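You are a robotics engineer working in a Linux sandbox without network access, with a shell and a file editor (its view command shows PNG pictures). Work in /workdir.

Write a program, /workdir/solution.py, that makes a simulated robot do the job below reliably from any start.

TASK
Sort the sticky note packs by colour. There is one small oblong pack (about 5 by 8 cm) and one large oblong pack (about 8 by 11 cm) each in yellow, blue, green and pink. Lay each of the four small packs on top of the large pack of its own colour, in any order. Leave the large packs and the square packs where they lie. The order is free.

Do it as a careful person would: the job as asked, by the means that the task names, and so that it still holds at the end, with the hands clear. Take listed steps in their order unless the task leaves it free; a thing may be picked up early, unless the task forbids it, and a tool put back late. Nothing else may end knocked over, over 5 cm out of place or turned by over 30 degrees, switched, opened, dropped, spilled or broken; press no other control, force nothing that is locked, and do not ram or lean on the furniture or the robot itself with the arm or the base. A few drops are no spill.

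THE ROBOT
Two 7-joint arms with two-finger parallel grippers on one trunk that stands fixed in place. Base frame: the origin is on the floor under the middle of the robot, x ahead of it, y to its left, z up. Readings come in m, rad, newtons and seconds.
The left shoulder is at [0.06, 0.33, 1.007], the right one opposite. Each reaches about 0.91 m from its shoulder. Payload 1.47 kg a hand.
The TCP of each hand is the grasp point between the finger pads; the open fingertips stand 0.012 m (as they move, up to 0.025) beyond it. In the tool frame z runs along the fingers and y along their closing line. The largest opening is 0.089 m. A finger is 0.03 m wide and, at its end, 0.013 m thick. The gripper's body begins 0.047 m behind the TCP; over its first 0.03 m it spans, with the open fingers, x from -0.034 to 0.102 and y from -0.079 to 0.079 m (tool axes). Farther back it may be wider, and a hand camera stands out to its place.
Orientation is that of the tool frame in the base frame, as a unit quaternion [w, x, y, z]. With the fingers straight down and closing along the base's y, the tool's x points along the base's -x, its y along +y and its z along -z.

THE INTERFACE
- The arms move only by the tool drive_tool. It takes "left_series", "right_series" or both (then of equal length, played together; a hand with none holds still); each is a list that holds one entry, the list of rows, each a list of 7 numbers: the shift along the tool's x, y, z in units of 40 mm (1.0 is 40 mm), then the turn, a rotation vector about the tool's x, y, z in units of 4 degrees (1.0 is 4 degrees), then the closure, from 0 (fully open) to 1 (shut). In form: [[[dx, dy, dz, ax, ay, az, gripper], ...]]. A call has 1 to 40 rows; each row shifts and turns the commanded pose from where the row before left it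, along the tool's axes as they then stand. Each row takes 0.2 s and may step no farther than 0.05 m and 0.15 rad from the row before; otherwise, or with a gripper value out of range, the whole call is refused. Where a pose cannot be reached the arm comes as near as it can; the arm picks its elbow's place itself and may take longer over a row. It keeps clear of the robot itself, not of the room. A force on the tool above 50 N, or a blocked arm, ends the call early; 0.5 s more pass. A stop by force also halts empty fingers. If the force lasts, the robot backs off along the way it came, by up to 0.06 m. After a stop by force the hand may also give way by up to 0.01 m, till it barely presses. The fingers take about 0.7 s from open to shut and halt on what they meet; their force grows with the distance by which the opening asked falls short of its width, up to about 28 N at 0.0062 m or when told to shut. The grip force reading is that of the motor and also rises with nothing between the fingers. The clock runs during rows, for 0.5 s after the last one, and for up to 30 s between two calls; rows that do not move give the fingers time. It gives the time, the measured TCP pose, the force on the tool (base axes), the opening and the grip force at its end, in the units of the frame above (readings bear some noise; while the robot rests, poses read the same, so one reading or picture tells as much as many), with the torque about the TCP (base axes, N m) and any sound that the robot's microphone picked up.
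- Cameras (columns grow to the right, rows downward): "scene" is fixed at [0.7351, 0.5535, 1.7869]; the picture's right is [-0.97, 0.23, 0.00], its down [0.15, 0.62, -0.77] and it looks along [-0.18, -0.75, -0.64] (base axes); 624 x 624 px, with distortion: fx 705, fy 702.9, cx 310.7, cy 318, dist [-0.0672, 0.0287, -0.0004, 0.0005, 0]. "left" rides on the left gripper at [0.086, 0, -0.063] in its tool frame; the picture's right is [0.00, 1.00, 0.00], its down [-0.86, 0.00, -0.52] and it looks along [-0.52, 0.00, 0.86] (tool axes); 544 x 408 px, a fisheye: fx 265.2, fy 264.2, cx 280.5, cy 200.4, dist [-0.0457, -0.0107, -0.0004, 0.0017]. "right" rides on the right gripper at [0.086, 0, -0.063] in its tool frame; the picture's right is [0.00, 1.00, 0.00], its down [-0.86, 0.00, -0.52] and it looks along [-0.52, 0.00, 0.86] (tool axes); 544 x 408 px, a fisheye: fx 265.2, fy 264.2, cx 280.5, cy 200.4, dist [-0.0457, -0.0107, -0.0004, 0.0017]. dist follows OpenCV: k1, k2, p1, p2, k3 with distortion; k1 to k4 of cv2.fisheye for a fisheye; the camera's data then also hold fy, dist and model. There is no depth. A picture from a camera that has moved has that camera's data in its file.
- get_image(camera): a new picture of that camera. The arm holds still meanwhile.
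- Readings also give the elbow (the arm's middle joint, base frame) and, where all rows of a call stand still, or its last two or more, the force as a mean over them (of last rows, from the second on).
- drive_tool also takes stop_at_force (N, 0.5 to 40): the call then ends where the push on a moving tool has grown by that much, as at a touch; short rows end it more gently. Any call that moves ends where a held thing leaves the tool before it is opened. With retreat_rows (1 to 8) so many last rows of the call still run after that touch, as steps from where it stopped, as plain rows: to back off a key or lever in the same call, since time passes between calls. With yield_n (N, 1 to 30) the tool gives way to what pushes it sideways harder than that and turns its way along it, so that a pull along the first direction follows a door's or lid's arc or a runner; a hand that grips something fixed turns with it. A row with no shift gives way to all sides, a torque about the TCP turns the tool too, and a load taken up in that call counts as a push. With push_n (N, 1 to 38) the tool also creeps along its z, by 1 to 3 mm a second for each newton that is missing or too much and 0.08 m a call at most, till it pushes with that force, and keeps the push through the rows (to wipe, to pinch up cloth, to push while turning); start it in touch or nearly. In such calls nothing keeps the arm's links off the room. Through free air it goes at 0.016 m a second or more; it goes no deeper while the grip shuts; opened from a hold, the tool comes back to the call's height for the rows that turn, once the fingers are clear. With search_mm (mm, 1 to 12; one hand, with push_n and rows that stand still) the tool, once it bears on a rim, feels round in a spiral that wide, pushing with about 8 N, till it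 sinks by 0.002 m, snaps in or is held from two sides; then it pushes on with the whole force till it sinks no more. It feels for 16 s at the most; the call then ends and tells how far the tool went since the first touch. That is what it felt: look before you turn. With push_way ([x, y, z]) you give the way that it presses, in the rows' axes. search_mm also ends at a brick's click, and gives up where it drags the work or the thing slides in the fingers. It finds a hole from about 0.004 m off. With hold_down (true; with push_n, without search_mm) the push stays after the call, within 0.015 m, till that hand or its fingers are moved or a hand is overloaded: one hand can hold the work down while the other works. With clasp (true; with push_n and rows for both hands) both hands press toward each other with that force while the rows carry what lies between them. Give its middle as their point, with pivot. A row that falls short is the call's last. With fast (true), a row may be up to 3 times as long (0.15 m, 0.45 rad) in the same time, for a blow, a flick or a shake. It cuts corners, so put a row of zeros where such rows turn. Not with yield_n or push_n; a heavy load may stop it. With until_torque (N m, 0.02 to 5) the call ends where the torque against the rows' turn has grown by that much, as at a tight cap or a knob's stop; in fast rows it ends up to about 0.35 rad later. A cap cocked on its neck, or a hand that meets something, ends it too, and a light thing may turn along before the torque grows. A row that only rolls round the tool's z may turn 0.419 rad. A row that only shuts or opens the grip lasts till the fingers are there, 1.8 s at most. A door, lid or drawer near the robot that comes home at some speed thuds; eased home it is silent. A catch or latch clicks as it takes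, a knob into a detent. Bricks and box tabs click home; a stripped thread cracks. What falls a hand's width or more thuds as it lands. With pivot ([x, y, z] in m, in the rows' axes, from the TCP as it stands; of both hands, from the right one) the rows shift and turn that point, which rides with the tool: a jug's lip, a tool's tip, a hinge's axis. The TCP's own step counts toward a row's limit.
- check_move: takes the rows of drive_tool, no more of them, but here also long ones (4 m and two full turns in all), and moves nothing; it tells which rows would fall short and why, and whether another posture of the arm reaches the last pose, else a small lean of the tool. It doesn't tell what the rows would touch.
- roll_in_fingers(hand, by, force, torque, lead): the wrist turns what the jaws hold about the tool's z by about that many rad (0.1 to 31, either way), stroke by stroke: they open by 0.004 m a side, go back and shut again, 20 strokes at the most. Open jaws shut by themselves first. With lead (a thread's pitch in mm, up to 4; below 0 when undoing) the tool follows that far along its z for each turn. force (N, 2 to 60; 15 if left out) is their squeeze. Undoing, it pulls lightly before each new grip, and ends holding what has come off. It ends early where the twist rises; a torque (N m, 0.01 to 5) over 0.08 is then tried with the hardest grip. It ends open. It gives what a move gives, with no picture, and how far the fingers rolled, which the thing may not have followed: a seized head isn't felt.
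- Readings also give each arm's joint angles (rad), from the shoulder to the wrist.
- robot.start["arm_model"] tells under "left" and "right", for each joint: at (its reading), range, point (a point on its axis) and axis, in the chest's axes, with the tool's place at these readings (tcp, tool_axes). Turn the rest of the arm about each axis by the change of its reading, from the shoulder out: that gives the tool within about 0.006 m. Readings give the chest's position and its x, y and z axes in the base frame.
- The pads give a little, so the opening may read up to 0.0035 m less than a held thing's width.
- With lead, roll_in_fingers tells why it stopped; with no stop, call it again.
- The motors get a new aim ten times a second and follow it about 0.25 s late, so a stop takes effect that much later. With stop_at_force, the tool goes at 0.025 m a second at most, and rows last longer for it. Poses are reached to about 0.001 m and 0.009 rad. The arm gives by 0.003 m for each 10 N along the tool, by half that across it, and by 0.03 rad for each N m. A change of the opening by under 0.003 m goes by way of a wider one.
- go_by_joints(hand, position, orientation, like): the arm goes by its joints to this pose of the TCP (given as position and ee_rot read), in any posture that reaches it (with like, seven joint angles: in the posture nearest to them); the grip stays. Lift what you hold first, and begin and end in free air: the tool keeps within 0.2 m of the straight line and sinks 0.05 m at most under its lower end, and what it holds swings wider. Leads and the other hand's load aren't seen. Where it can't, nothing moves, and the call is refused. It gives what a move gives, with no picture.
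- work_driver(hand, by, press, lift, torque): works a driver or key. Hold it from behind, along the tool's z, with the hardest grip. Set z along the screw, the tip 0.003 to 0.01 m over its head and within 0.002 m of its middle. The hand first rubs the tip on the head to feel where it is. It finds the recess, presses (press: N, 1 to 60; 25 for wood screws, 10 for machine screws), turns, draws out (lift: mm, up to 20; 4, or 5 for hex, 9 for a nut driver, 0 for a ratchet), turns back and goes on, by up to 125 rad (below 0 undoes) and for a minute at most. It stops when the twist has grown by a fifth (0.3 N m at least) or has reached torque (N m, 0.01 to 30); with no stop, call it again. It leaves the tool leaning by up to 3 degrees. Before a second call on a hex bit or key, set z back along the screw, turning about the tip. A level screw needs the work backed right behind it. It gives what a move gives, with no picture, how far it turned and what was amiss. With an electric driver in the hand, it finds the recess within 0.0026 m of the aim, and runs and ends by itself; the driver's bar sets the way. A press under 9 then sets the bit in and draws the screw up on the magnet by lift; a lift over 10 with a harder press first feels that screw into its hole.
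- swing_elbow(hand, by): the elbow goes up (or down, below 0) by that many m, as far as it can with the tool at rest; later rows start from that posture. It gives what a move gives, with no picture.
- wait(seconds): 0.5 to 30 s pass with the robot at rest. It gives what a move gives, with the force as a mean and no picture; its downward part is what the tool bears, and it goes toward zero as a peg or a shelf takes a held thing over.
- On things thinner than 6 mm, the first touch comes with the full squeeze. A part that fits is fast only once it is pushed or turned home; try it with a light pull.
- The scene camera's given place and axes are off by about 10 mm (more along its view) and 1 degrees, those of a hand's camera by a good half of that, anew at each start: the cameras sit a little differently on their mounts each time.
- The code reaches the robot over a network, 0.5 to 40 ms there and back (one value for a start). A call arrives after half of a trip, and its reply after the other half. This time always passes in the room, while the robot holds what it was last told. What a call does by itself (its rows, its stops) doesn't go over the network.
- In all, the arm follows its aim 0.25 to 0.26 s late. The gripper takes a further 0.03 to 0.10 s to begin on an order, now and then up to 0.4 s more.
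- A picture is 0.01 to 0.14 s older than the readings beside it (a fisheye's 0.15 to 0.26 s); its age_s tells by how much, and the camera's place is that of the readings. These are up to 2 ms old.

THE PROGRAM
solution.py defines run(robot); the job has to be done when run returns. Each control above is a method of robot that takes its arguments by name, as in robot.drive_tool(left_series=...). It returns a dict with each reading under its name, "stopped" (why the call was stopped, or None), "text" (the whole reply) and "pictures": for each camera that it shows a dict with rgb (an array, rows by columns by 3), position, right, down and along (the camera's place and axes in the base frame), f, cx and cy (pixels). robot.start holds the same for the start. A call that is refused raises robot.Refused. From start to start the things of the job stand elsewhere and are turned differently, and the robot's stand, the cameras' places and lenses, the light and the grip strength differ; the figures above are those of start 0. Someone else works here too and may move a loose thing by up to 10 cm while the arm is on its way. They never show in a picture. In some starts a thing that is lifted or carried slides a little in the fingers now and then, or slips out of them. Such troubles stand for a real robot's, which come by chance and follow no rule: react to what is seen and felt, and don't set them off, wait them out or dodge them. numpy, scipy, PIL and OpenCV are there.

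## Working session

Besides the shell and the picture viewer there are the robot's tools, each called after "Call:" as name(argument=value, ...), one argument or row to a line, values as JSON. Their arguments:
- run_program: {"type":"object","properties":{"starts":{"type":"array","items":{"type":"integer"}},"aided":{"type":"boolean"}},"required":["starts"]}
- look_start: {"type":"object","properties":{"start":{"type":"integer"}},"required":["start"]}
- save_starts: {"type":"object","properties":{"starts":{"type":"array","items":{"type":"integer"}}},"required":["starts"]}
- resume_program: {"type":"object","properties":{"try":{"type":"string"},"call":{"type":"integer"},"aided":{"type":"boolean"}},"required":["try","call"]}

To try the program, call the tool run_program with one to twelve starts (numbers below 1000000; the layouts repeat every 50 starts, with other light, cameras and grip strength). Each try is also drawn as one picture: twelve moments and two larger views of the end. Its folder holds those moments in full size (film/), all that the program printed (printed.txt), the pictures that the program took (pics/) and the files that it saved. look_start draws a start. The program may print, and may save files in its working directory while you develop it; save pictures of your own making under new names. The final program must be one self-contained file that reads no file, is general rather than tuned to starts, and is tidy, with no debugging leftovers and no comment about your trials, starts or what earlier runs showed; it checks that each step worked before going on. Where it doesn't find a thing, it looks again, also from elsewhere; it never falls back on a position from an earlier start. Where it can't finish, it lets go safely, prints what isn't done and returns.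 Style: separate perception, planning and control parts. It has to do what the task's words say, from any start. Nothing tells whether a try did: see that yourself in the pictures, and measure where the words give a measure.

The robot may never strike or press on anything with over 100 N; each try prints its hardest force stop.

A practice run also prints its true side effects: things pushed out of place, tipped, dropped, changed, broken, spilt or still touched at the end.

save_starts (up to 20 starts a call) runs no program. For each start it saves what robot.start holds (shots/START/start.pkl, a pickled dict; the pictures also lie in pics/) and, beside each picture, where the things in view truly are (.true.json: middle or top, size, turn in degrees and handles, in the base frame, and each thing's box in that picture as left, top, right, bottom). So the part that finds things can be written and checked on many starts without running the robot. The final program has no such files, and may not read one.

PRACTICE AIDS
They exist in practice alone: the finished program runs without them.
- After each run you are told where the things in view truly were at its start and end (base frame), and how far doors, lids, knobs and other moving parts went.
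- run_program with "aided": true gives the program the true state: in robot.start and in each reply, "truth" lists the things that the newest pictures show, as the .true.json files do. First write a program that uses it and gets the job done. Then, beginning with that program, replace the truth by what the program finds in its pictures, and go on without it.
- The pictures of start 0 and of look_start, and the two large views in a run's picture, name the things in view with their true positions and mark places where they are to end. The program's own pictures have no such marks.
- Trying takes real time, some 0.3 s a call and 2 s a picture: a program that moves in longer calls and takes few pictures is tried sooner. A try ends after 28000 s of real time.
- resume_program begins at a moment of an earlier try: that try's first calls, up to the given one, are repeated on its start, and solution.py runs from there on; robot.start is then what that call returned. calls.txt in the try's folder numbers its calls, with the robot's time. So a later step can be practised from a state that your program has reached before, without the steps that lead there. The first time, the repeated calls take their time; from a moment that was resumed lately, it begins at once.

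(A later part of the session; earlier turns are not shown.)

```bash
cd /workdir && sed -n 1,330p src/d_planning.py
```

```text
# ======================================================================================
# Planning
# ======================================================================================
# A tool pose is the pinch point (the fingertips' lower corner when they hold a small pack), then
# heading, roll and pitch. The tool always leans back, camera uppermost: that lengthens the reach,
# keeps the hand off the back panel and lets the camera look straight down.

FINGERS_DOWN = np.diag([1.0, -1.0, -1.0])
PINCH = np.array([-FINGER_HALF_WIDTH, 0.0, fingertip_reach(GRIP_WIDTH)])
CAMERA = np.array([0.086, 0.0, -0.063])
CAMERA_TILT = 31 * DEG
HAND_OUTLINE = np.concatenate([
    box_points([-0.012, 0.012], [-0.088, -0.07, 0.07, 0.088], [-0.075, -0.045]),    # knuckles
    box_points([-0.018, 0.018], [-0.062, 0.062], [-0.04, -0.015]),                  # finger links
    box_points([-0.036, 0.036], [-0.055, 0.055], [-0.15, -0.095, -0.04]),           # body
    box_points([-0.061], [-0.02, 0.02], [-0.117, -0.073]),                          # box on its back
    box_points([0.114], [-0.016, 0.016], [-0.08]),                                  # camera
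    box_points([0.102], [-0.016, 0.016], [-0.05]),
    box_points([-0.04, 0.04], [-0.05, 0.05], [-0.29, -0.22]),                       # wrist
])
ARM_RADIUS = 0.06
MARGIN = 0.005
CARRY_HEIGHT = 0.032        # of a carried pack's underside
TRAVEL_HEIGHT = 0.05        # of empty fingers
LANE = 0.175                # depth at which packs are carried along the shelf
STAND_OFF = 0.11            # a carried pack stops this far before its place, so that both are in view


def tool_frame(poses):
    """TCP positions and tool axes of tool poses."""
    axes = turned(poses[..., 3], poses[..., 4], poses[..., 5]) @ FINGERS_DOWN
    return poses[..., :3] - axes @ PINCH, axes


def tool_pose(position, axes):
    return np.r_[position + axes @ PINCH, Rotation.from_matrix(axes @ FINGERS_DOWN).as_euler("ZXY")]


def tool_points(poses, points):
    position, axes = tool_frame(poses)
    return position[..., None, :] + points @ np.swapaxes(axes, -1, -2)


def finger_points(narrow, wide):
    """The lower edges of both fingers, over all that they sweep between two openings."""
    tip = fingertip_reach(narrow)
    span = np.linspace(narrow / 2 + 0.001, wide / 2 + FINGER_THICKNESS, 4)
    span = np.r_[span, -span]
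    return np.concatenate([box_points(np.linspace(-1, 1, 7) * FINGER_HALF_WIDTH, span, [tip]),
                           box_points([-FINGER_HALF_WIDTH], span, tip - np.linspace(0.005, 0.025, 5))])


def moved(pose, shift=(0, 0), up=0.0, turn=0.0):
    return pose + np.r_[shift, up, turn, 0, 0]


def interpolate(path, step, turn):
    """Poses along a path of waypoints, the first one left out."""
    poses = []
    for start, end in zip(path, path[1:]):
        swing = np.linalg.norm(end[3:] - start[3:])
        length = np.linalg.norm(end[:3] - start[:3]) + np.linalg.norm(PINCH) * swing
        count = int(np.ceil(max(length / step, swing / turn, 1)))
        poses.append(np.linspace(start, end, count + 1)[1:])
    return np.concatenate(poses)


@dataclass
class Grip:
    """How a small pack sits in the hand: the tool's lean to it, and the pinch point in its frame."""
    lean: float
    pinch: np.ndarray

    def tool_at(self, poses):
        axes = turned(poses[..., 3], poses[..., 4], poses[..., 5])
        return np.concatenate([poses[..., :3] + axes @ self.pinch, poses[..., 3:] - [0, 0, self.lean]], axis=-1)

    def pack_at(self, poses):
        angles = poses[..., 3:] + [0, 0, self.lean]
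        axes = turned(angles[..., 0], angles[..., 1], angles[..., 2])
        return np.concatenate([poses[..., :3] - axes @ self.pinch, angles], axis=-1)


@dataclass
class Grasp:
    hand: str
    grip: Grip
    pose: np.ndarray
    opening: float
    cost: float


@dataclass
class Transfer:
    """Pick a small pack up and lay it down: on its large pack, or at a spot from where that is possible."""
    grasp: Grasp
    spot: np.ndarray = None

    @property
    def hand(self):
        return self.grasp.hand

    @property
    def pose(self):
        return self.grasp.pose

    @property
    def opening(self):
        return self.grasp.opening


@dataclass
class Slide:
    """Press on a small pack with both fingertips and draw it to where it can be gripped."""
    hand: str
    pose: np.ndarray
    end: np.ndarray
    opening: float = 0.016


@dataclass
class Posture:
    angles: np.ndarray
    elbow: np.ndarray
    wrist: np.ndarray
    slack: np.ndarray       # how far the arm is from being fully stretched or from a joint's limit


def unit(vectors):
    return vectors / np.linalg.norm(vectors, axis=-1, keepdims=True)


def dot(a, b):
    return np.sum(a * b, axis=-1)


class Reach:
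    """One arm's natural postures: the elbow uppermost and the hand bent down from the forearm."""
    MIN_WRIST_BEND = -4 * DEG       # bent up any more, the wrist would have to flip over
    MAX_FOREARM_ROLL = 100 * DEG
    MAX_HAND_ROLL = 160 * DEG
    MAX_ELBOW_BEND = 175 * DEG

    def __init__(self, model, chest_position):
        points, axes = np.array(model["point"]), np.array(model["axis"])
        upper_arm, forearm, hand = points[3] - points[0], points[4] - points[3], model["tcp"] - points[4]
        self.shoulder = np.array(chest_position) + points[0]
        self.upper_arm, self.forearm = np.linalg.norm(upper_arm), np.linalg.norm(forearm)
        self.upper_arm_skew = np.arccos(abs(unit(upper_arm) @ unit(axes[2])))
        self.forearm_skew = np.arccos(abs(unit(forearm) @ unit(axes[4])))
        self.tool_length = hand @ model["tool_axes"][2]
        self.wrist_offset = np.linalg.norm(np.cross(hand, model["tool_axes"][2]))
        self.sense = np.sign(axes[0, 2])        # the two arms are mirror images

    def azimuth(self, points):
        return bearing(points[..., :2] - self.shoulder[:2])

    def outward(self, poses):
        """The same poses, with headings counted from straight away from the shoulder."""
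        poses = np.array(poses, float)
        azimuth = self.azimuth(poses)
        poses[..., 3] = azimuth + wrap(poses[..., 3] - azimuth)
        return poses

    def _triangle(self, wrist):
        """Azimuth of the arm, and how far the upper arm and the forearm lean from the vertical."""
        a, b, span = self.upper_arm, self.forearm, np.linalg.norm(wrist, axis=-1)
        lean = np.arccos(wrist[..., 2] / span)
        at_shoulder, at_wrist = np.arccos(np.clip([(span ** 2 + a * a - b * b) / (2 * a * span),
                                                   (span ** 2 + b * b - a * a) / (2 * b * span)], -1, 1))
        return bearing(wrist), lean - at_shoulder, lean + at_wrist + self.forearm_skew

    def posture(self, poses):
        position, axes = tool_frame(poses)
        along = axes[..., 2]
        flange = position - self.tool_length * along - self.shoulder
        offset = unit(flange - along * dot(flange, along)[..., None])       # from the wrist to the tool's axis
        for _ in range(5):
            wrist, pivot = flange - self.wrist_offset * offset, np.cross(offset, along)
            azimuth, upper, lower = self._triangle(wrist)
            forearm = turned(azimuth, 0, lower)[..., 2]
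            swing = dot(forearm, pivot) / (np.maximum(dot(forearm, offset), -0.1) + 0.3)
            offset = unit(offset + pivot * swing[..., None])
        hinge, shoulder_pitch = turned(azimuth)[..., 1], upper - self.upper_arm_skew
        forearm_roll = np.arctan2(dot(np.cross(hinge, pivot), forearm), dot(hinge, pivot))
        wrist_bend = np.arctan2(dot(forearm, offset), dot(forearm, along))
        twist = poses[..., 3] - self.azimuth(poses)
        hand_roll = wrap(np.arctan2(-dot(axes[..., 0], pivot), dot(axes[..., 0], offset)) + twist) - twist
        angles = np.stack([self.sense * azimuth, shoulder_pitch, 0 * azimuth, lower - shoulder_pitch,
                           self.sense * forearm_roll, wrist_bend, self.sense * hand_roll], axis=-1)
        play = np.minimum.reduce([wrist_bend - self.MIN_WRIST_BEND, self.MAX_FOREARM_ROLL - np.abs(forearm_roll),
                                  self.MAX_HAND_ROLL - np.abs(hand_roll), self.MAX_ELBOW_BEND - angles[..., 3]])
        slack = np.minimum(self.upper_arm + self.forearm - 0.004 - np.linalg.norm(wrist, axis=-1), 0.07 * play)
        elbow = self.upper_arm * turned(azimuth, 0, upper)[..., 2]
        return Posture(angles, self.shoulder + elbow, self.shoulder + wrist, slack)


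class Joints:
    """How the arm's joints move when the robot is left to pick the posture."""

    def __init__(self, model, chest_position):
        self.at, self.points, self.axes = (np.array(model[key]) for key in ("at", "point", "axis"))
        self.low, self.high = np.transpose(model["range"]) + [[6 * DEG], [-6 * DEG]]
        self.tcp, self.tool_axes = np.array(model["tcp"]), np.array(model["tool_axes"]).T
        self.chest = np.array(chest_position)

    def forward(self, angles):
        """The TCP, the tool's axes and the Jacobian."""
        turn, shift, points, axes = np.eye(3), self.chest, [], []
        steps = Rotation.from_rotvec(self.axes * (angles - self.at)[:, None]).as_matrix()
        for point, axis, step in zip(self.points, self.axes, steps):
            points.append(turn @ point + shift)
            axes.append(turn @ axis)
            turn = turn @ step
            shift = points[-1] - turn @ point
        tcp = turn @ self.tcp + shift
        return tcp, turn @ self.tool_axes, np.c_[np.cross(axes, tcp - points), axes].T

    def nearest(self, angles, position, axes):
        """The posture for a tool frame that moves the joints least, as the robot itself picks it."""
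        for _ in range(6):
            tcp, tool_axes, jacobian = self.forward(angles)
            error = np.r_[position - tcp, Rotation.from_matrix(axes @ tool_axes.T).as_rotvec()]
            angles = angles + jacobian.T @ np.linalg.solve(jacobian @ jacobian.T + 1e-3 * np.eye(6), error)
        return angles

    def rows_until_drift(self, angles, poses, postures, limit):
        """How many of the poses can be followed before a joint has drifted too far from the wished-for postures."""
        for count, (position, axes, wished) in enumerate(zip(*tool_frame(poses), postures)):
            angles = self.nearest(angles, position, axes)
            if np.abs(angles - wished).max() > limit:
                return count
        return len(poses)

    def toward(self, angles, wished, stray=0.004):
        """A posture nearer to the wished-for one with the tool where it is; the tool strays only a little on the way."""
        position, axes, _ = self.forward(angles)
        best = angles
        for share in 1 / np.arange(10, 0, -1):
            trial = self.nearest(best + share * (wished - best), position, axes)
            off = max(np.linalg.norm(self.forward(q)[0] - position) for q in (trial, (angles + trial) / 2))
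            if off > stray or (trial < np.minimum(self.low, angles)).any() or (trial > np.maximum(self.high, angles)).any():
                break
            best = trial
        return best


class Planner:
    LEANS = np.array([40, 35, 45, 30, 50, 22, 55, 12]) * DEG
    OFFSETS = (0.0, -0.008, 0.008, -0.016, -0.022)
    TWISTS = np.array([0, 11, -11, 22, -22]) * DEG      # the closing fingers turn a pack into line
    OPENINGS = np.array([0.078, 0.072, 0.067])
    EASY = 1.5                                          # cost of a grasp that leaves room for small errors

    def __init__(self, world, reaches):
        self.world, self.reaches = world, reaches
        self.placing_costs = {}

    # ---- single poses ----

    def margins(self, hand, poses):
        """The arm's slack, and how far hand and forearm stay from the fixtures; the fingertips may touch the counter."""
        shelf, counter, posture = self.world.shelf, self.world.height, self.reaches[hand].posture(poses)
        fingers = box_points([-FINGER_HALF_WIDTH, FINGER_HALF_WIDTH], [-0.052, 0.052], [PINCH[2]])
        points = tool_points(poses, np.concatenate([fingers, HAND_OUTLINE]))
        forearm = np.linspace(posture.wrist, posture.elbow, 4, axis=-2)
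        clearance = np.minimum.reduce([shelf.clearance(points, counter).min(axis=-1),
                                       points[..., len(fingers):, 2].min(axis=-1) - counter - THICKNESS,
                                       shelf.clearance(forearm, counter).min(axis=-1) - ARM_RADIUS,
                                       posture.wrist[..., 2] - counter - 2 * THICKNESS - ARM_RADIUS])
        return posture.slack, clearance - MARGIN

    def strain(self, hand, poses):
        """A cost that grows near the limits of reach and near the fixtures, and is infinite beyond them."""
        poses = self.reaches[hand].outward(poses)
        slack, clearance = self.margins(hand, poses)
        twist = poses[..., 3] - self.reaches[hand].azimuth(poses)
        cost = np.clip(1 - slack / 0.03, 0, None) + np.clip(1 - clearance / 0.015, 0, None) + 0.15 * twist ** 2
        return np.where((slack > 0) & (clearance > 0) & (np.abs(twist) < 140 * DEG), cost, np.inf)

    def rise_needed(self, points, obstacles, margin):
        """How far points must rise to be clear of the counter and of packs."""
        rise = (self.world.height - points[..., 2]).max(axis=-1)
        for pack in obstacles:
            local = pack.local(points)
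            inside = (np.abs(local[..., :2]) < pack.half + margin).all(axis=-1)
            rise = np.maximum(rise, np.where(inside, -local[..., 2], -np.inf).max(axis=-1))
        return rise

    def neighbours(self, small, near):
        return [p for p in self.world.packs if (p.kind, p.colour) != ("small", small.colour)
                and np.linalg.norm(p.xy - near[:2]) < 0.16]

    def supports(self, small):
        return [p for p in self.neighbours(small, small.xy) if len(small.overlap(p, WRAPPER))]

    def grasps(self, small, hands=HANDS, twists=(0.0,)):
        """All ways to grip a small pack across its width, the best first."""
        obstacles, found = self.neighbours(small, small.xy), []
        under = self.supports(small)
        leans, offsets = (a.ravel() for a in np.meshgrid(self.LEANS, self.OFFSETS))
        pinches = np.c_[offsets, 0 * offsets, 0 * offsets + 0.001 - THICKNESS]
        liking = 1.5 * np.abs(leans - 40 * DEG) + 40 * np.abs(offsets)
        for end, twist in itertools.product((0, np.pi), twists):
            gripped = small.axes @ turned(end + twist)
            angles = Rotation.from_matrix(gripped).as_euler("ZXY")
            poses = np.c_[small.pose[:3] + pinches @ (small.axes @ turned(end)).T, angles - np.outer(leans, [0, 0, 1])]
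            strains = {hand: np.maximum(self.strain(hand, poses), self.strain(hand, moved(poses, up=0.03)))
                       for hand in hands if self.reaches[hand].posture(self.reaches[hand].outward(poses)).slack.max() > 0}
            if all(np.isinf(strain).all() for strain in strains.values()):
                continue
            may_turn = {pinch[0]: twist == 0 or self.is_free(small.at([*(pose[:3] - gripped @ pinch), *angles]), -0.003, under)
                        for pose, pinch in zip(poses[::len(self.LEANS)], pinches[::len(self.LEANS)])}
            openings = self.OPENINGS + 0.022 * abs(twist)
            rises = np.array([self.rise_needed(tool_points(poses, finger_points(GRIP_WIDTH, opening)), obstacles, 0.004)
                              for opening in openings]).clip(0, None)
            crowding = rises * 300 + 0.3 * np.arange(len(openings))[:, None]
            for hand, strain in strains.items():
                for i, k in enumerate(crowding.argmin(axis=0)):
                    if np.isfinite(strain[i]) and rises[k, i] < 0.0045 and may_turn[offsets[i]]:
                        pose = self.reaches[hand].outward(moved(poses[i], up=rises[k, i]))
                        cost = strain[i] + liking[i] + crowding[k, i] + 1.8 * abs(twist)
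                        found.append(Grasp(hand, Grip(leans[i], pinches[i] + rises[k, i] * UP), pose, openings[k], cost))
        return sorted(found, key=lambda grasp: grasp.cost)

    def placement(self, hand, grip, large, leeway=0.0):
        """Cost and pose of the neatest way to lay the held pack in the middle of a large one."""
        shelf = self.world.shelf
```

```bash
cd /workdir && sed -n 331,600p src/d_planning.py
```

```text
        turns, backs, tips = (a.ravel() for a in np.meshgrid(
            np.arange(0, 360, 10) * DEG, [0, 0.004, 0.008] if leeway else [0, 0.004], np.unique([0, -leeway, leeway])))
        headings = large.heading + turns
        poses = np.c_[large.xy - backs[:, None] * direction(headings).T,
                      np.full(len(turns), large.pose[2] + THICKNESS), headings, 0 * turns, tips]
        grid = Pack(large.colour, "small", np.zeros(6)).grid(inset=0.001)
        tops = poses[:, None, :3] + grid @ np.swapaxes(turned(headings), -1, -2)
        overhang = (np.abs(large.local(tops)[..., :2]) - large.half).clip(0, None).max(axis=(1, 2))
        tools = grip.tool_at(poses)
        cost = np.maximum(self.strain(hand, tools), self.strain(hand, moved(tools, up=0.02)))
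        cost += overhang * 200 + backs * 100 + np.abs(tips) * 12
        cost[shelf.depth(tops).min(axis=1) < WRAPPER + 0.002] = np.inf
        best = cost.argmin()
        return cost[best], self.reaches[hand].outward(poses[best])

    def direct(self, small, large, hands=HANDS, twists=(0.0,)):
        """Grasps with which one hand can take the small pack to the large one, each with its cost and end pose."""
        options = []
        for grasp in self.grasps(small, hands, twists):
            if options and grasp.cost > min(cost for cost, _, _ in options) + 0.5:
                break
            key = (grasp.hand, grasp.grip.lean, grasp.grip.pinch[0], large.pose.tobytes())
            if key not in self.placing_costs:
                self.placing_costs[key] = self.placement(grasp.hand, grasp.grip, large)
            cost, goal = self.placing_costs[key]
            if np.isfinite(cost):
                options.append((grasp.cost + cost, grasp, goal))
        return sorted(options, key=lambda option: option[0])

    def is_free(self, small, margin, ignoring=()):
        """Whether a small pack can lie here, on the counter itself."""
        shelf, corners = self.world.shelf, small.corners()
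        return (min(shelf.depth(corners).min(), shelf.along(corners).min()) > margin and
                not any(len(small.overlap(p, margin / 2)) for p in self.neighbours(small, small.xy) if p not in ignoring))

    # ---- what to do next with a pack ----

    def steps(self, small, large, hand_in_use):
        """Possible next steps for a small pack, the most direct first."""
        options = self.direct(small, large, twists=self.TWISTS)
        for _, grasp, goal in sorted(options, key=lambda o: o[0] + 0.7 * (o[1].hand != hand_in_use)):
            if self.can_carry(grasp, goal):
                yield Transfer(grasp)
        yield from self.relays(small, large)
        yield from self.slides(small, large)

    def placing_hands(self, large):
        grips = [Grip(lean, np.array([offset, 0, -THICKNESS])) for lean in self.LEANS for offset in (0, min(self.OFFSETS))]
        return [hand for hand in HANDS if any(np.isfinite(self.placement(hand, grip, large)[0]) for grip in grips)]

    def relays(self, small, large):
        """Transfers to a free spot from where the pack can be taken on with another grip or the other hand."""
        grasps = self.grasps(small, twists=self.TWISTS)
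        givers = sorted((g for hand in HANDS for g in [g for g in grasps if g.hand == hand][:5]), key=lambda g: g.cost)
        for there in self.relay_places(small, large, {g.hand for g in givers}) if givers else ():
            for grasp, turn in itertools.product(givers, (0, np.pi)):
                goal = self.reaches[grasp.hand].outward(moved(there.pose, turn=turn))
                if self.strain(grasp.hand, grasp.grip.tool_at(goal)) < 2 and self.can_carry(grasp, goal):
                    yield Transfer(grasp, goal)
                    break

    def relay_places(self, small, large, giving_hands):
        """The small pack at free spots from where it can reach its large pack; the easy ones on its way come first."""
        shelf, takers, awkward = self.world.shelf, self.placing_hands(large), []

        def distance(spot, hands):
            return min((np.linalg.norm(spot - self.reaches[hand].shoulder[:2]) for hand in hands), default=np.inf)

        spots = [shelf.point(along, depth) for along in np.arange(0.06, shelf.length - 0.1, 0.03)
                 for depth in np.arange(0.11, shelf.table_depth, 0.03)]
        spots = [s for s in spots if shelf.carries(s) and max(distance(s, takers), distance(s, giving_hands)) < 0.86]
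        spots.sort(key=lambda s: np.linalg.norm(s - small.xy) + np.linalg.norm(s - large.xy) + 2 * distance(s, takers))
        for spot, heading in itertools.product(spots, np.arange(0, 180, 20) * DEG):
            there = small.at([*spot, self.world.height + THICKNESS, heading, 0, 0])
            cost = self.taking_cost(there, large, takers) if self.is_free(there, 0.025) else np.inf
            if cost < self.EASY:
                yield there
            elif np.isfinite(cost):
                awkward.append((cost, there))
        yield from (there for _, there in sorted(awkward, key=lambda option: option[0]))

    def taking_cost(self, small, large, hands, twists=(0.0,)):
        """What the grasp costs with which one of the hands takes a small pack straight to the large one."""
        options = self.direct(small, large, hands, twists)
        return options[0][1].cost if options and self.can_carry(*options[0][1:]) else np.inf

    def slides(self, small, large):
        """Slides after which the pack can be gripped with room to spare, the shortest first.

        A pack that lies on another is slid only a little, as it may drag that one along.
        """
        shelf, under, takers = self.world.shelf, self.supports(small), self.placing_hands(large)
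        if any(p.dragged > 0.03 for p in under):
            return
        lengths, turns = ([0.02], [0]) if under else ([0.03, 0.05, 0.075, 0.1, 0.13], np.array([0, -30, 30]) * DEG)
        shifts = [length * direction(way) for length in lengths for way in shelf.facing + np.arange(0, 360, 20) * DEG]
        moves = []
        for shift, turn in sorted(itertools.product(shifts, turns), key=lambda m: np.linalg.norm(m[0]) + 0.07 * abs(m[1])):
            *way, there = map(small.at, np.linspace(small.pose, moved(small.pose, shift, turn=turn), 6)[1:])
            if (shelf.carries(there.xy) and self.is_free(there, 0.01, under)
                    and all(self.is_free(pack, -0.003, under) for pack in way)):
                moves.append((shift, turn, there))
        tests = [lambda pack: self.taking_cost(pack, large, takers) < self.EASY,
                 lambda pack: self.taking_cost(pack, large, takers, self.TWISTS) < np.inf]
        if not self.grasps(small, twists=self.TWISTS):
            tests.append(lambda pack: self.grasps(pack, twists=self.TWISTS))
        for test, (shift, turn, there) in itertools.product(tests, moves):
            slide = self.slide(small, shift, turn) if test(there) else None
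            if slide is not None:
                yield slide

    def slide(self, small, shift, turn):
        """The easiest way to make a slide; a pack that is barely in reach is touched at its near side."""
        options = []
        headings, leans = (a.ravel() for a in np.meshgrid(np.arange(-90, 91, 10) * DEG, self.LEANS))
        for (hand, reach), nearer in itertools.product(self.reaches.items(), (0.0,) if turn else (0.0, 0.018)):
            azimuth = reach.azimuth(small.xy)
            touch = small.on_top(-nearer * direction(azimuth - small.heading))
            starts = np.c_[np.tile(touch, (len(leans), 1)), azimuth + headings, 0 * leans, -leans]
            ends = moved(starts, shift, turn=turn)
            costs = self.strain(hand, np.array([moved(starts, up=0.03), starts, (starts + ends) / 2, ends])).max(axis=0)
            costs += np.abs(leans - 40 * DEG) + 50 * nearer
            best = costs.argmin()
            options.append((costs[best], Slide(hand, starts[best], ends[best])))
        cost, slide = min(options, key=lambda option: option[0])
        return slide if np.isfinite(cost) else None

    # ---- paths ----

    def is_clear(self, hand, path, spare=0.0):
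        """Whether a path is in reach, if need be with slack to spare, and clear; it may leave a start that is not."""
        slack, clearance = self.margins(hand, np.concatenate([path[:1], interpolate(path, 0.015, 0.1)]))
        return (slack.min() > min(spare, slack[0], max(slack[-1], 0)) - 0.002
                and clearance.min() > min(0, clearance[0]) - 0.002)

    def clear_paths(self, hand, paths):
        """Those of the paths that are clear; first the ones that keep the arm well within its limits."""
        tight = []
        for path in paths:
            if self.is_clear(hand, path, spare=0.018):
                yield path
            elif self.is_clear(hand, path):
                tight.append(path)
        yield from tight

    def lifted(self, grasp):
        """Tool poses that lift a gripped pack and bring it level."""
        pack = grasp.grip.pack_at(grasp.pose)
        back = -0.01 * self.world.shelf.inward * (self.world.shelf.depth(pack) < 0.08)
        height = max(self.world.height + CARRY_HEIGHT + THICKNESS, pack[2] + 0.015)
        return [moved(grasp.pose, back / 3, up=0.01), grasp.grip.tool_at(np.r_[pack[:2] + back, height, pack[3], 0, 0])]

    def stand_off(self, goal):
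        """Where the carried pack stops, before its place, for a last look."""
        shelf = self.world.shelf
        spot = goal[:2] - STAND_OFF * direction(goal[3])
        along, depth = shelf.along(spot), shelf.depth(spot)
        if not shelf.carries(spot) or along < 0.06:
            spot = shelf.point(max(along, 0.06), min(depth, shelf.SAFE_DEPTH - 0.02))
        return np.r_[spot, self.world.height + CARRY_HEIGHT + THICKNESS, goal[3], 0, 0]

    def can_carry(self, grasp, goal):
        paths = self.carry_paths(grasp.hand, grasp.grip, self.lifted(grasp)[-1], self.stand_off(goal))
        path = next((path for path in paths if self.is_clear(grasp.hand, path)), None)
        return path is not None and self.is_clear(grasp.hand, self.lowering(grasp.grip, path[-1], goal))

    def lowering(self, grip, start, goal):
        """Tool path from the stand-off to just above the pack's place."""
        over = moved(goal, up=0.008)
        before = moved(goal, 0.15 * (grip.pack_at(start) - goal)[:2], up=0.02)
        return [start, grip.tool_at(before), grip.tool_at(over)]

    def carry_paths(self, hand, grip, start, goal):
        """Low tool paths that keep the held pack over the shelf or the table, the shortest first."""
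        shelf, first = self.world.shelf, grip.pack_at(start)
        onward = np.sign(shelf.along(goal) - shelf.along(first))
        corner = [shelf.point(shelf.table_start + 0.005, shelf.SAFE_DEPTH - 0.005), shelf.point(shelf.table_start - 0.08, LANE)]
        routes = [[], corner[:1], corner, corner[::-1]]
        routes += [[shelf.point(shelf.along(first) + onward * ahead, depth)]
                   for ahead in (0.06, 0.0) for depth in (LANE - 0.04, LANE, LANE + 0.04)]
        routes = [np.array([first[:2], *route, goal[:2]]) for route in routes]

        def risk(route):
            spots = interpolate([np.r_[spot, 0, 0, 0, 0] for spot in route], 0.01, 1)
            spots = spots[np.linalg.norm(spots[:, :2] - first[:2], axis=1) > (0 if shelf.carries(first) else 0.07)]
            near_edge = (shelf.depth(spots) > LANE + 0.02) & (shelf.along(spots) < shelf.table_start - 0.03)
            return len(spots) + near_edge.sum() + 1000 * (~shelf.carries(spots)).sum()

        for route in sorted((r for r in routes if risk(r) < 1000), key=risk):
            travelled = np.r_[0, np.cumsum(np.linalg.norm(np.diff(route, axis=0), axis=1))] + 1e-9 * np.arange(len(route))
            for begin, end in ((0, 0.6), (0, 1), (0.3, 1), (0, 0.25), (0, 0.001), (0.7, 1), (0.999, 1)):
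                marks = np.unique(np.r_[travelled, np.array([begin, end]) * travelled[-1], np.arange(0, travelled[-1] - 0.03, 0.06)])
                share = np.clip((marks / travelled[-1] - begin) / (end - begin), 0, 1)
                poses = first + share[:, None] * (goal - first)
                poses[:, :2] = np.transpose([np.interp(marks, travelled, route[:, k]) for k in range(2)])
                poses[:, [2, 4, 5]] = goal[[2, 4, 5]]
                yield [start, *grip.tool_at(self.tipped(hand, grip, poses[1:]))]

    def tipped(self, hand, grip, poses):
        """Poses of a carried pack, tipped forward where the wrist would be nearly straight and there is room for it."""
        tools = grip.tool_at(poses)
        bend, room = self.reaches[hand].posture(tools).angles[:, 5], self.margins(hand, tools)[1]
        pitch = np.clip(np.minimum(22 * DEG - bend, room / 0.17), 0, 22 * DEG)
        return poses + np.outer(pitch, [0, 0, SIZES["small"][0] / 2, 0, 0, 1])

    def drawn_back(self, hand, pose):
        """A pose above and behind this one, with room to turn the hand."""
        shelf, shoulder = self.world.shelf, self.reaches[hand].shoulder[:2]
        spot = pose[:2] - shelf.inward * max(0, 0.17 + shelf.doubt - shelf.depth(pose))
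        radius = np.linalg.norm(spot - shoulder)
        spot = shoulder + (spot - shoulder) * np.clip(radius, 0.42, 0.6) / radius
        return np.r_[spot, max(pose[2], self.world.height + 0.18), pose[3], 0, max(pose[5], -35 * DEG)]

    def travel_paths(self, hand, start, goal):
        """Paths of an empty hand, the shortest first."""
        reach, level = self.reaches[hand], self.world.height + TRAVEL_HEIGHT
        rise, fall = (moved(pose, up=max(0, level - pose[2])) for pose in (start, goal))
        rise[:2] += 0.4 * (rise[2] - start[2]) * self.homeward(hand, start)
        fall[:2] += 0.4 * (fall[2] - goal[2]) * self.homeward(hand, goal)
        leave, arrive = self.drawn_back(hand, rise), self.drawn_back(hand, fall)
        middle = (leave + arrive) / 2
        middle[:2] = reach.shoulder[:2] + 0.45 * direction(reach.azimuth(middle))
        middle[2] += 0.05
        for via in ([], [arrive], [leave], [leave, arrive], [leave, middle, arrive]):
            path = [start, rise, *via, fall, goal]
            yield [start] + [b for a, b in zip(path, path[1:-1]) if np.abs(a - b).max() > 1e-6 < np.abs(b - goal).max()] + [goal]

    def homeward(self, hand, pose):
        return -direction(self.reaches[hand].azimuth(pose))

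    def hover(self, hand, pose):
        """A pose over a pack from where the camera sees it and its surroundings."""
        level = pose * [1, 1, 1, 1, 0, 1]
        options = np.array([moved(level, home * self.homeward(hand, pose) - back * direction(pose[3]), up=0.055)
                            for home in (0, 0.02, 0.04, 0.06) for back in (0.035, 0.05, 0.02, 0)])
        return options[np.isfinite(self.strain(hand, options)).argmax()]

    def viewpoints(self, hand, target, height, turn=0.0, lean=35 * DEG, aside=0.0):
        """Poses from which the hand's camera sees a spot, as near as may be to the wished-for one, with their costs."""
        reach, shelf = self.reaches[hand], self.world.shelf
        azimuth = reach.azimuth(target)
        turns, leans, backs, outs = (a.ravel() for a in np.meshgrid(
            np.arange(-60, 61, 15) * DEG, np.array([-10, 0, 10, 20]) * DEG, np.arange(0, 0.31, 0.03), np.arange(0, 0.21, 0.04)))
        headings, leans = azimuth + turn + turns, lean + leans
        ahead = height * np.tan(lean - CAMERA_TILT + 6 * DEG) * direction(headings).T
        cameras = np.c_[target[:2] + aside * shelf.along_axis - ahead - np.outer(backs, direction(azimuth))
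                        - np.outer(outs, shelf.inward), np.full(len(backs), self.world.height + height)]
        axes = turned(headings, 0, -leans) @ FINGERS_DOWN
        poses = np.c_[cameras + axes @ (PINCH - CAMERA), headings, 0 * leans, -leans]
        sight = np.einsum("ni,nij->nj", np.r_[target[:2], self.world.height] - cameras, axes)
        upward = np.arctan2(sight[:, 0], sight[:, 2]) + CAMERA_TILT
        sideways = np.arcsin(sight[:, 1] / np.linalg.norm(sight, axis=1))
        costs = 0.3 * self.strain(hand, poses) + np.abs(turns) + np.abs(leans - lean) + 2 * (backs + outs) / height
        costs[(upward < -8 * DEG) | (upward > 30 * DEG) | (np.abs(sideways) > 38 * DEG)] = np.inf
        costs[poses[:, 2] < self.world.height + TRAVEL_HEIGHT] = np.inf
        return [(costs[i], poses[i]) for i in np.argsort(costs)[:40:8] if np.isfinite(costs[i])]

    def rest(self, hand):
        """Where an idle hand waits, out of the other's way and above everything."""
        shoulder = self.reaches[hand].shoulder
        way = np.sign(shoulder[1]) * 25 * DEG
        return np.r_[shoulder[:2] + 0.36 * direction(way), self.world.height + 0.29, way, 0, -15 * DEG]
```

```bash
cd /workdir && sed -n 1,300p src/e_control.py
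```

```text
# ======================================================================================
# Control
# ======================================================================================

class Setback(Exception):
    """A step did not go as planned; the job goes on from what the cameras show."""


class Slipped(Setback):
    """The pack has left the fingers."""


class Arm:
    """One arm with its gripper and camera."""
    ROW_TIME, ROW_SHIFT, ROW_TURN, MAX_ROWS = 0.2, 0.04, 4 * DEG, 40
    TOUCH_FORCE, SLIDE_FORCE = 3.0, 5.0
    DRIFT = 25 * DEG            # of a joint from the natural posture: beyond it the elbow sinks or the wrist flips

    def __init__(self, robot, hand):
        self.robot, self.hand = robot, hand
        self.reading = robot.start
        self.reach = Reach(robot.start["arm_model"][hand], robot.start["chest position"])
        self.joints = Joints(robot.start["arm_model"][hand], robot.start["chest position"])
        self.mount = Mount()
        self.calibrated = False
        self.closure = 0.0
        self.grip = None
        self.aim = self.pose

    def frame(self):
        w, x, y, z = self.reading[f"{self.hand}_ee_rot"]
        return np.array(self.reading[f"{self.hand}_position"]), Rotation.from_quat([x, y, z, w]).as_matrix()

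    @property
    def angles(self):
        return np.array(self.reading[f"{self.hand}_joint angles"])

    @property
    def pose(self):
        """The measured tool pose; its heading tells which way round the wrist is turned."""
        pose = tool_pose(*self.frame())
        wound = self.reach.azimuth(pose) - self.reach.sense * self.angles[6]
        pose[3] = wound + wrap(pose[3] - wound)
        return pose

    @property
    def opening(self):
        return self.reading[f"{self.hand}_opening"]

    @property
    def gripping(self):
        """Whether the fingers are as far apart as a small pack is wide."""
        return abs(self.opening - GRIP_WIDTH - 0.003) < 0.008

    def _rows(self, poses):
        positions, axes = tool_frame(np.concatenate([[self.aim], poses]))
        back = np.swapaxes(axes[:-1], 1, 2)
        shifts = np.einsum("nij,nj->ni", back, np.diff(positions, axis=0)) / self.ROW_SHIFT
        turns = Rotation.from_matrix(back @ axes[1:]).as_rotvec() / self.ROW_TURN
        return np.c_[shifts, turns, np.full(len(poses), self.closure)].tolist()

    def can_follow(self, path):
        """Ask the robot whether it can follow a path without meeting itself; halts on the way keep the joints in range."""
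        poses = interpolate([self.aim, *path], 0.08, 0.3)
        if len(poses) > self.MAX_ROWS:
            poses = np.array(path)
        try:
            answer = self.robot.check_move(**{f"{self.hand}_series": [self._rows(poses)]})["text"]
        except self.robot.Refused:
            return False
        return "fall short" not in answer or "at its end" in answer

    def _check(self, reply):
        """Take in the robot's reply to a move, and see that a held pack is still there."""
        self.reading = reply
        if self.grip is not None and (not self.gripping or "left the tool" in (reply["stopped"] or "")):
            self.grip, self.aim = None, self.pose
            raise Slipped("the pack slipped out of the fingers")

    def _drive(self, poses, **options):
        """Pass through poses, one a row; returns why the robot stopped early, if it did."""
        for part in np.array_split(poses, -(-len(poses) // self.MAX_ROWS)):
            try:
                self._check(self.robot.drive_tool(**{f"{self.hand}_series": [self._rows(part)]}, **options))
            except self.robot.Refused as refusal:
                raise Setback(f"a move was refused: {refusal}") from refusal
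            stopped = self.reading["stopped"]
            lag = self.pose - part[-1]
            lag[3] = wrap(lag[3])
            miss = max(np.linalg.norm(lag[:3]), 0.15 * np.abs(lag[3:]).max())
            self.aim = part[-1] + (lag if stopped or miss > 0.005 or "push_n" in options else 0.3 * lag)
            if stopped or miss > 0.015:
                return stopped or "the arm fell short"
        return None

    def _steps(self, path, speed):
        return interpolate([self.aim, *path], speed * self.ROW_TIME, min(0.13, 2 * speed))

    def move(self, path, speed, **options):
        stopped = self._drive(self._steps(path, speed), **options)
        if stopped:
            raise Setback(stopped)

    def straighten(self):
        """Bring the arm back to its natural posture, with the tool at rest in free air."""
        for _ in range(8):
            natural = self.reach.posture(self.pose).angles
            posture = self.joints.toward(self.angles, natural)
            if np.abs(self.angles - natural).max() < self.DRIFT / 2 or np.abs(posture - self.angles).max() < 3 * DEG:
                return
            try:
                self._check(self.robot.go_by_joints(hand=self.hand, like=posture.tolist(),
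                                                    position=self.reading[f"{self.hand}_position"],
                                                    orientation=self.reading[f"{self.hand}_ee_rot"]))
            except self.robot.Refused:
                self._check(self.robot.swing_elbow(hand=self.hand, by=0.2))
            self.aim = self.pose
            if self.reading["stopped"]:
                raise Setback(self.reading["stopped"])

    def travel(self, path, speed):
        """Move through free air, with a halt to straighten the arm wherever it would drift."""
        poses = self._steps(path, speed)
        while len(poses):
            count = self.joints.rows_until_drift(self.angles, poses, self.reach.posture(poses).angles, self.DRIFT)
            stopped = self._drive(poses[:max(count, 2)])
            if stopped:
                raise Setback(stopped)
            self.straighten()
            poses = poses[max(count, 2):]

    def feel_down(self, pose):
        """Go slowly to a pose; returns whether the tool touched something on the way."""
        stopped = self._drive(self._steps([pose], 0.011), stop_at_force=self.TOUCH_FORCE)
        if stopped and "force" not in stopped:
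            raise Setback(stopped)
        return stopped is not None

    def slide_to(self, pose):
        down = tool_frame(self.aim)[1].T @ -UP
        self.move([pose], 0.025, push_n=self.SLIDE_FORCE, push_way=down.tolist())

    def choose_opening(self, opening):
        """Set the opening that the fingers take during the next move."""
        self.closure = float(np.clip(1 - opening / MAX_OPENING, 0, 1))

    def set_fingers(self, opening):
        self.choose_opening(opening)
        self._drive(self.aim[None])

    def look(self):
        self.reading = self.robot.wait(seconds=0.5)
        picture = self.robot.get_image(camera=self.hand)["pictures"][self.hand]
        return View(picture, self.mount, self.frame(), self.opening)


class Job:
    ROUNDS = 3
    ATTEMPTS = 24           # for one pack in one round
    SURVEY_HEIGHT = 0.36    # of the camera above the counter
    CLOSE_HEIGHT = 0.2
    NEAT = 0.010            # a small pack whose middle is farther from its large pack's is laid again;
    SECURE = 0.02           # if that cannot be done, it still lies securely up to here

    def __init__(self, robot):
        self.robot = robot
        self.world = World()
        self.arms = {hand: Arm(robot, hand) for hand in HANDS}
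        self.planner = Planner(self.world, {hand: arm.reach for hand, arm in self.arms.items()})
        self.active = None
        self.last_seen = {}
        self.failed_poses = []
        self.done = set()

    # ---- moving ----

    def travel(self, arm, goal, opening=None):
        if opening is not None:
            arm.choose_opening(opening)
        arm.straighten()
        for path in self.planner.clear_paths(arm.hand, self.planner.travel_paths(arm.hand, arm.aim, goal)):
            if arm.can_follow(path):
                return arm.travel(path[1:], 0.2)
        raise Setback("no clear way there")

    def park(self, arm):
        rest = self.planner.rest(arm.hand)
        if np.linalg.norm(arm.aim[:3] - rest[:3]) > 0.03:
            self.travel(arm, rest, MAX_OPENING)

    def make_room_for(self, arm):
        if arm.hand != self.active:
            with suppress(Setback):
                self.park(next(other for other in self.arms.values() if other is not arm))
            self.active = arm.hand

    def use(self, hand):
        """Make a hand the working one: the other gets out of its way, and its camera is calibrated once."""
        arm = self.arms[hand]
        self.make_room_for(arm)
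        if not arm.calibrated:
            self.calibrate(arm)
        return arm

    # ---- looking ----

    def view_from(self, arm, target, height, **wishes):
        for _, pose in self.planner.viewpoints(arm.hand, target, height, **wishes):
            try:
                self.travel(arm, pose, MAX_OPENING)
            except Setback:
                continue
            return arm.look()
        raise Setback("no place to look from")

    def look_at(self, target, height, **wishes):
        """A view of a spot, by the working hand unless the other is much better placed."""
        def cost(hand):
            options = self.planner.viewpoints(hand, target, height, **wishes)
            return options[0][0] + 1.5 * (hand != self.active) if options else np.inf
        return self.view_from(self.use(min(HANDS, key=cost)), target, height, **wishes)

    def observe(self, view, held=()):
        """Update the map with a view; returns the packs that it confirms."""
        confirmed = self.world.update(view, held)
        self.last_seen.update({(p.kind, p.colour): p.xy.copy() for p in self.world.packs})
        return confirmed

    def scene_view(self):
        return View(self.robot.get_image(camera="scene")["pictures"]["scene"], Mount())

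    def calibrate(self, arm):
        """Learn how the hand's camera sits, from three differently turned views of the same packs."""
        spots = np.array([p.xy for p in self.world.packs])
        crowds = [spots[np.linalg.norm(spots - spot, axis=1) < 0.25] for spot in spots]
        crowds.sort(key=lambda crowd: abs(np.linalg.norm(crowd.mean(axis=0) - arm.reach.shoulder[:2]) - 0.55)
                    - 0.03 * len(crowd))
        sense = 1 if arm.aim[3] > arm.reach.azimuth(arm.aim) else -1
        views = []
        for crowd in crowds[:3]:
            for turn, lean, height in ((60, 15, 0.30), (-45, 30, 0.27), (0, 48, 0.33)):
                with suppress(Setback):
                    views.append(self.view_from(arm, crowd.mean(axis=0), height, turn=sense * turn * DEG, lean=lean * DEG))
            if len(views) >= 3 and self.fit_mount(arm, views):
                return views
        raise Setback(f"the {arm.hand} camera could not be calibrated")

    def fit_mount(self, arm, views):
        """Fit a hand camera's mount to its views; the first camera also gives the counter's height."""
        first = not any(other.calibrated for other in self.arms.values() if other is not arm)
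        result = calibrate(views, self.world.height, 0.02 if first else 0.001)
        if result is not None:
            arm.mount, arm.calibrated = result[0], True
            self.world.height = result[1] if first else self.world.height
        for view in views:
            view.set_mount(arm.mount)
        return result is not None

    def sketch(self):
        """A rough map from the first pictures; if they show too little, from new ones with the hands drawn in."""
        pictures, top = self.robot.start["pictures"], self.world.height + THICKNESS
        views = [View(pictures["scene"], Mount())]
        views += [View(pictures[hand], arm.mount, arm.frame(), arm.opening) for hand, arm in self.arms.items()]
        sightings = []
        for lift in (None, 0.0, 0.08):
            if lift is not None:
                for arm in self.arms.values():
                    arm.travel([np.r_[moved(self.planner.rest(arm.hand), up=lift)[:3], arm.aim[3:]]], 0.2)
                views = [self.scene_view()] + [arm.look() for arm in self.arms.values()]
            for view in views:
                sightings += [fit.pack for fit in detect_packs(view, top)]
                packs = self.main_group(merge_sightings(sightings))
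                if sum(p.kind == "large" for p in packs) >= 3 and len(packs) >= 8:
                    self.world.packs, self.world.shelf = packs, Shelf(packs, doubt=0.06)
                    return
        raise Setback("the row of large packs is not to be seen")

    @staticmethod
    def main_group(packs):
        """The packs without stray look-alikes far from the others."""
        return [p for p in packs if sum(np.linalg.norm(p.xy - q.xy) < 0.24 for q in packs) > 1]

    def survey(self):
        """Map the packs and the shelf with a calibrated hand camera."""
        self.sketch()
        world = self.world
        hints = world.packs
        spots = [p.xy for p in hints if p.kind != "square"]
        hints = [p for p in hints if min(np.linalg.norm(p.xy - spot) for spot in spots) < 0.22]
        arm = min(self.arms.values(), key=lambda a: sum(np.linalg.norm(s - a.reach.shoulder[:2]) ** 4 for s in spots))
        self.make_room_for(arm)
        views = self.calibrate(arm)
        while spots:
            end = min(spots, key=world.shelf.along)
            crowd = [s for s in spots if np.linalg.norm(s - end) < 0.32]
            spots = [s for s in spots if np.linalg.norm(s - end) >= 0.32]
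            with suppress(Setback):
                views.append(self.look_at(np.mean(crowd, axis=0), self.SURVEY_HEIGHT))
```

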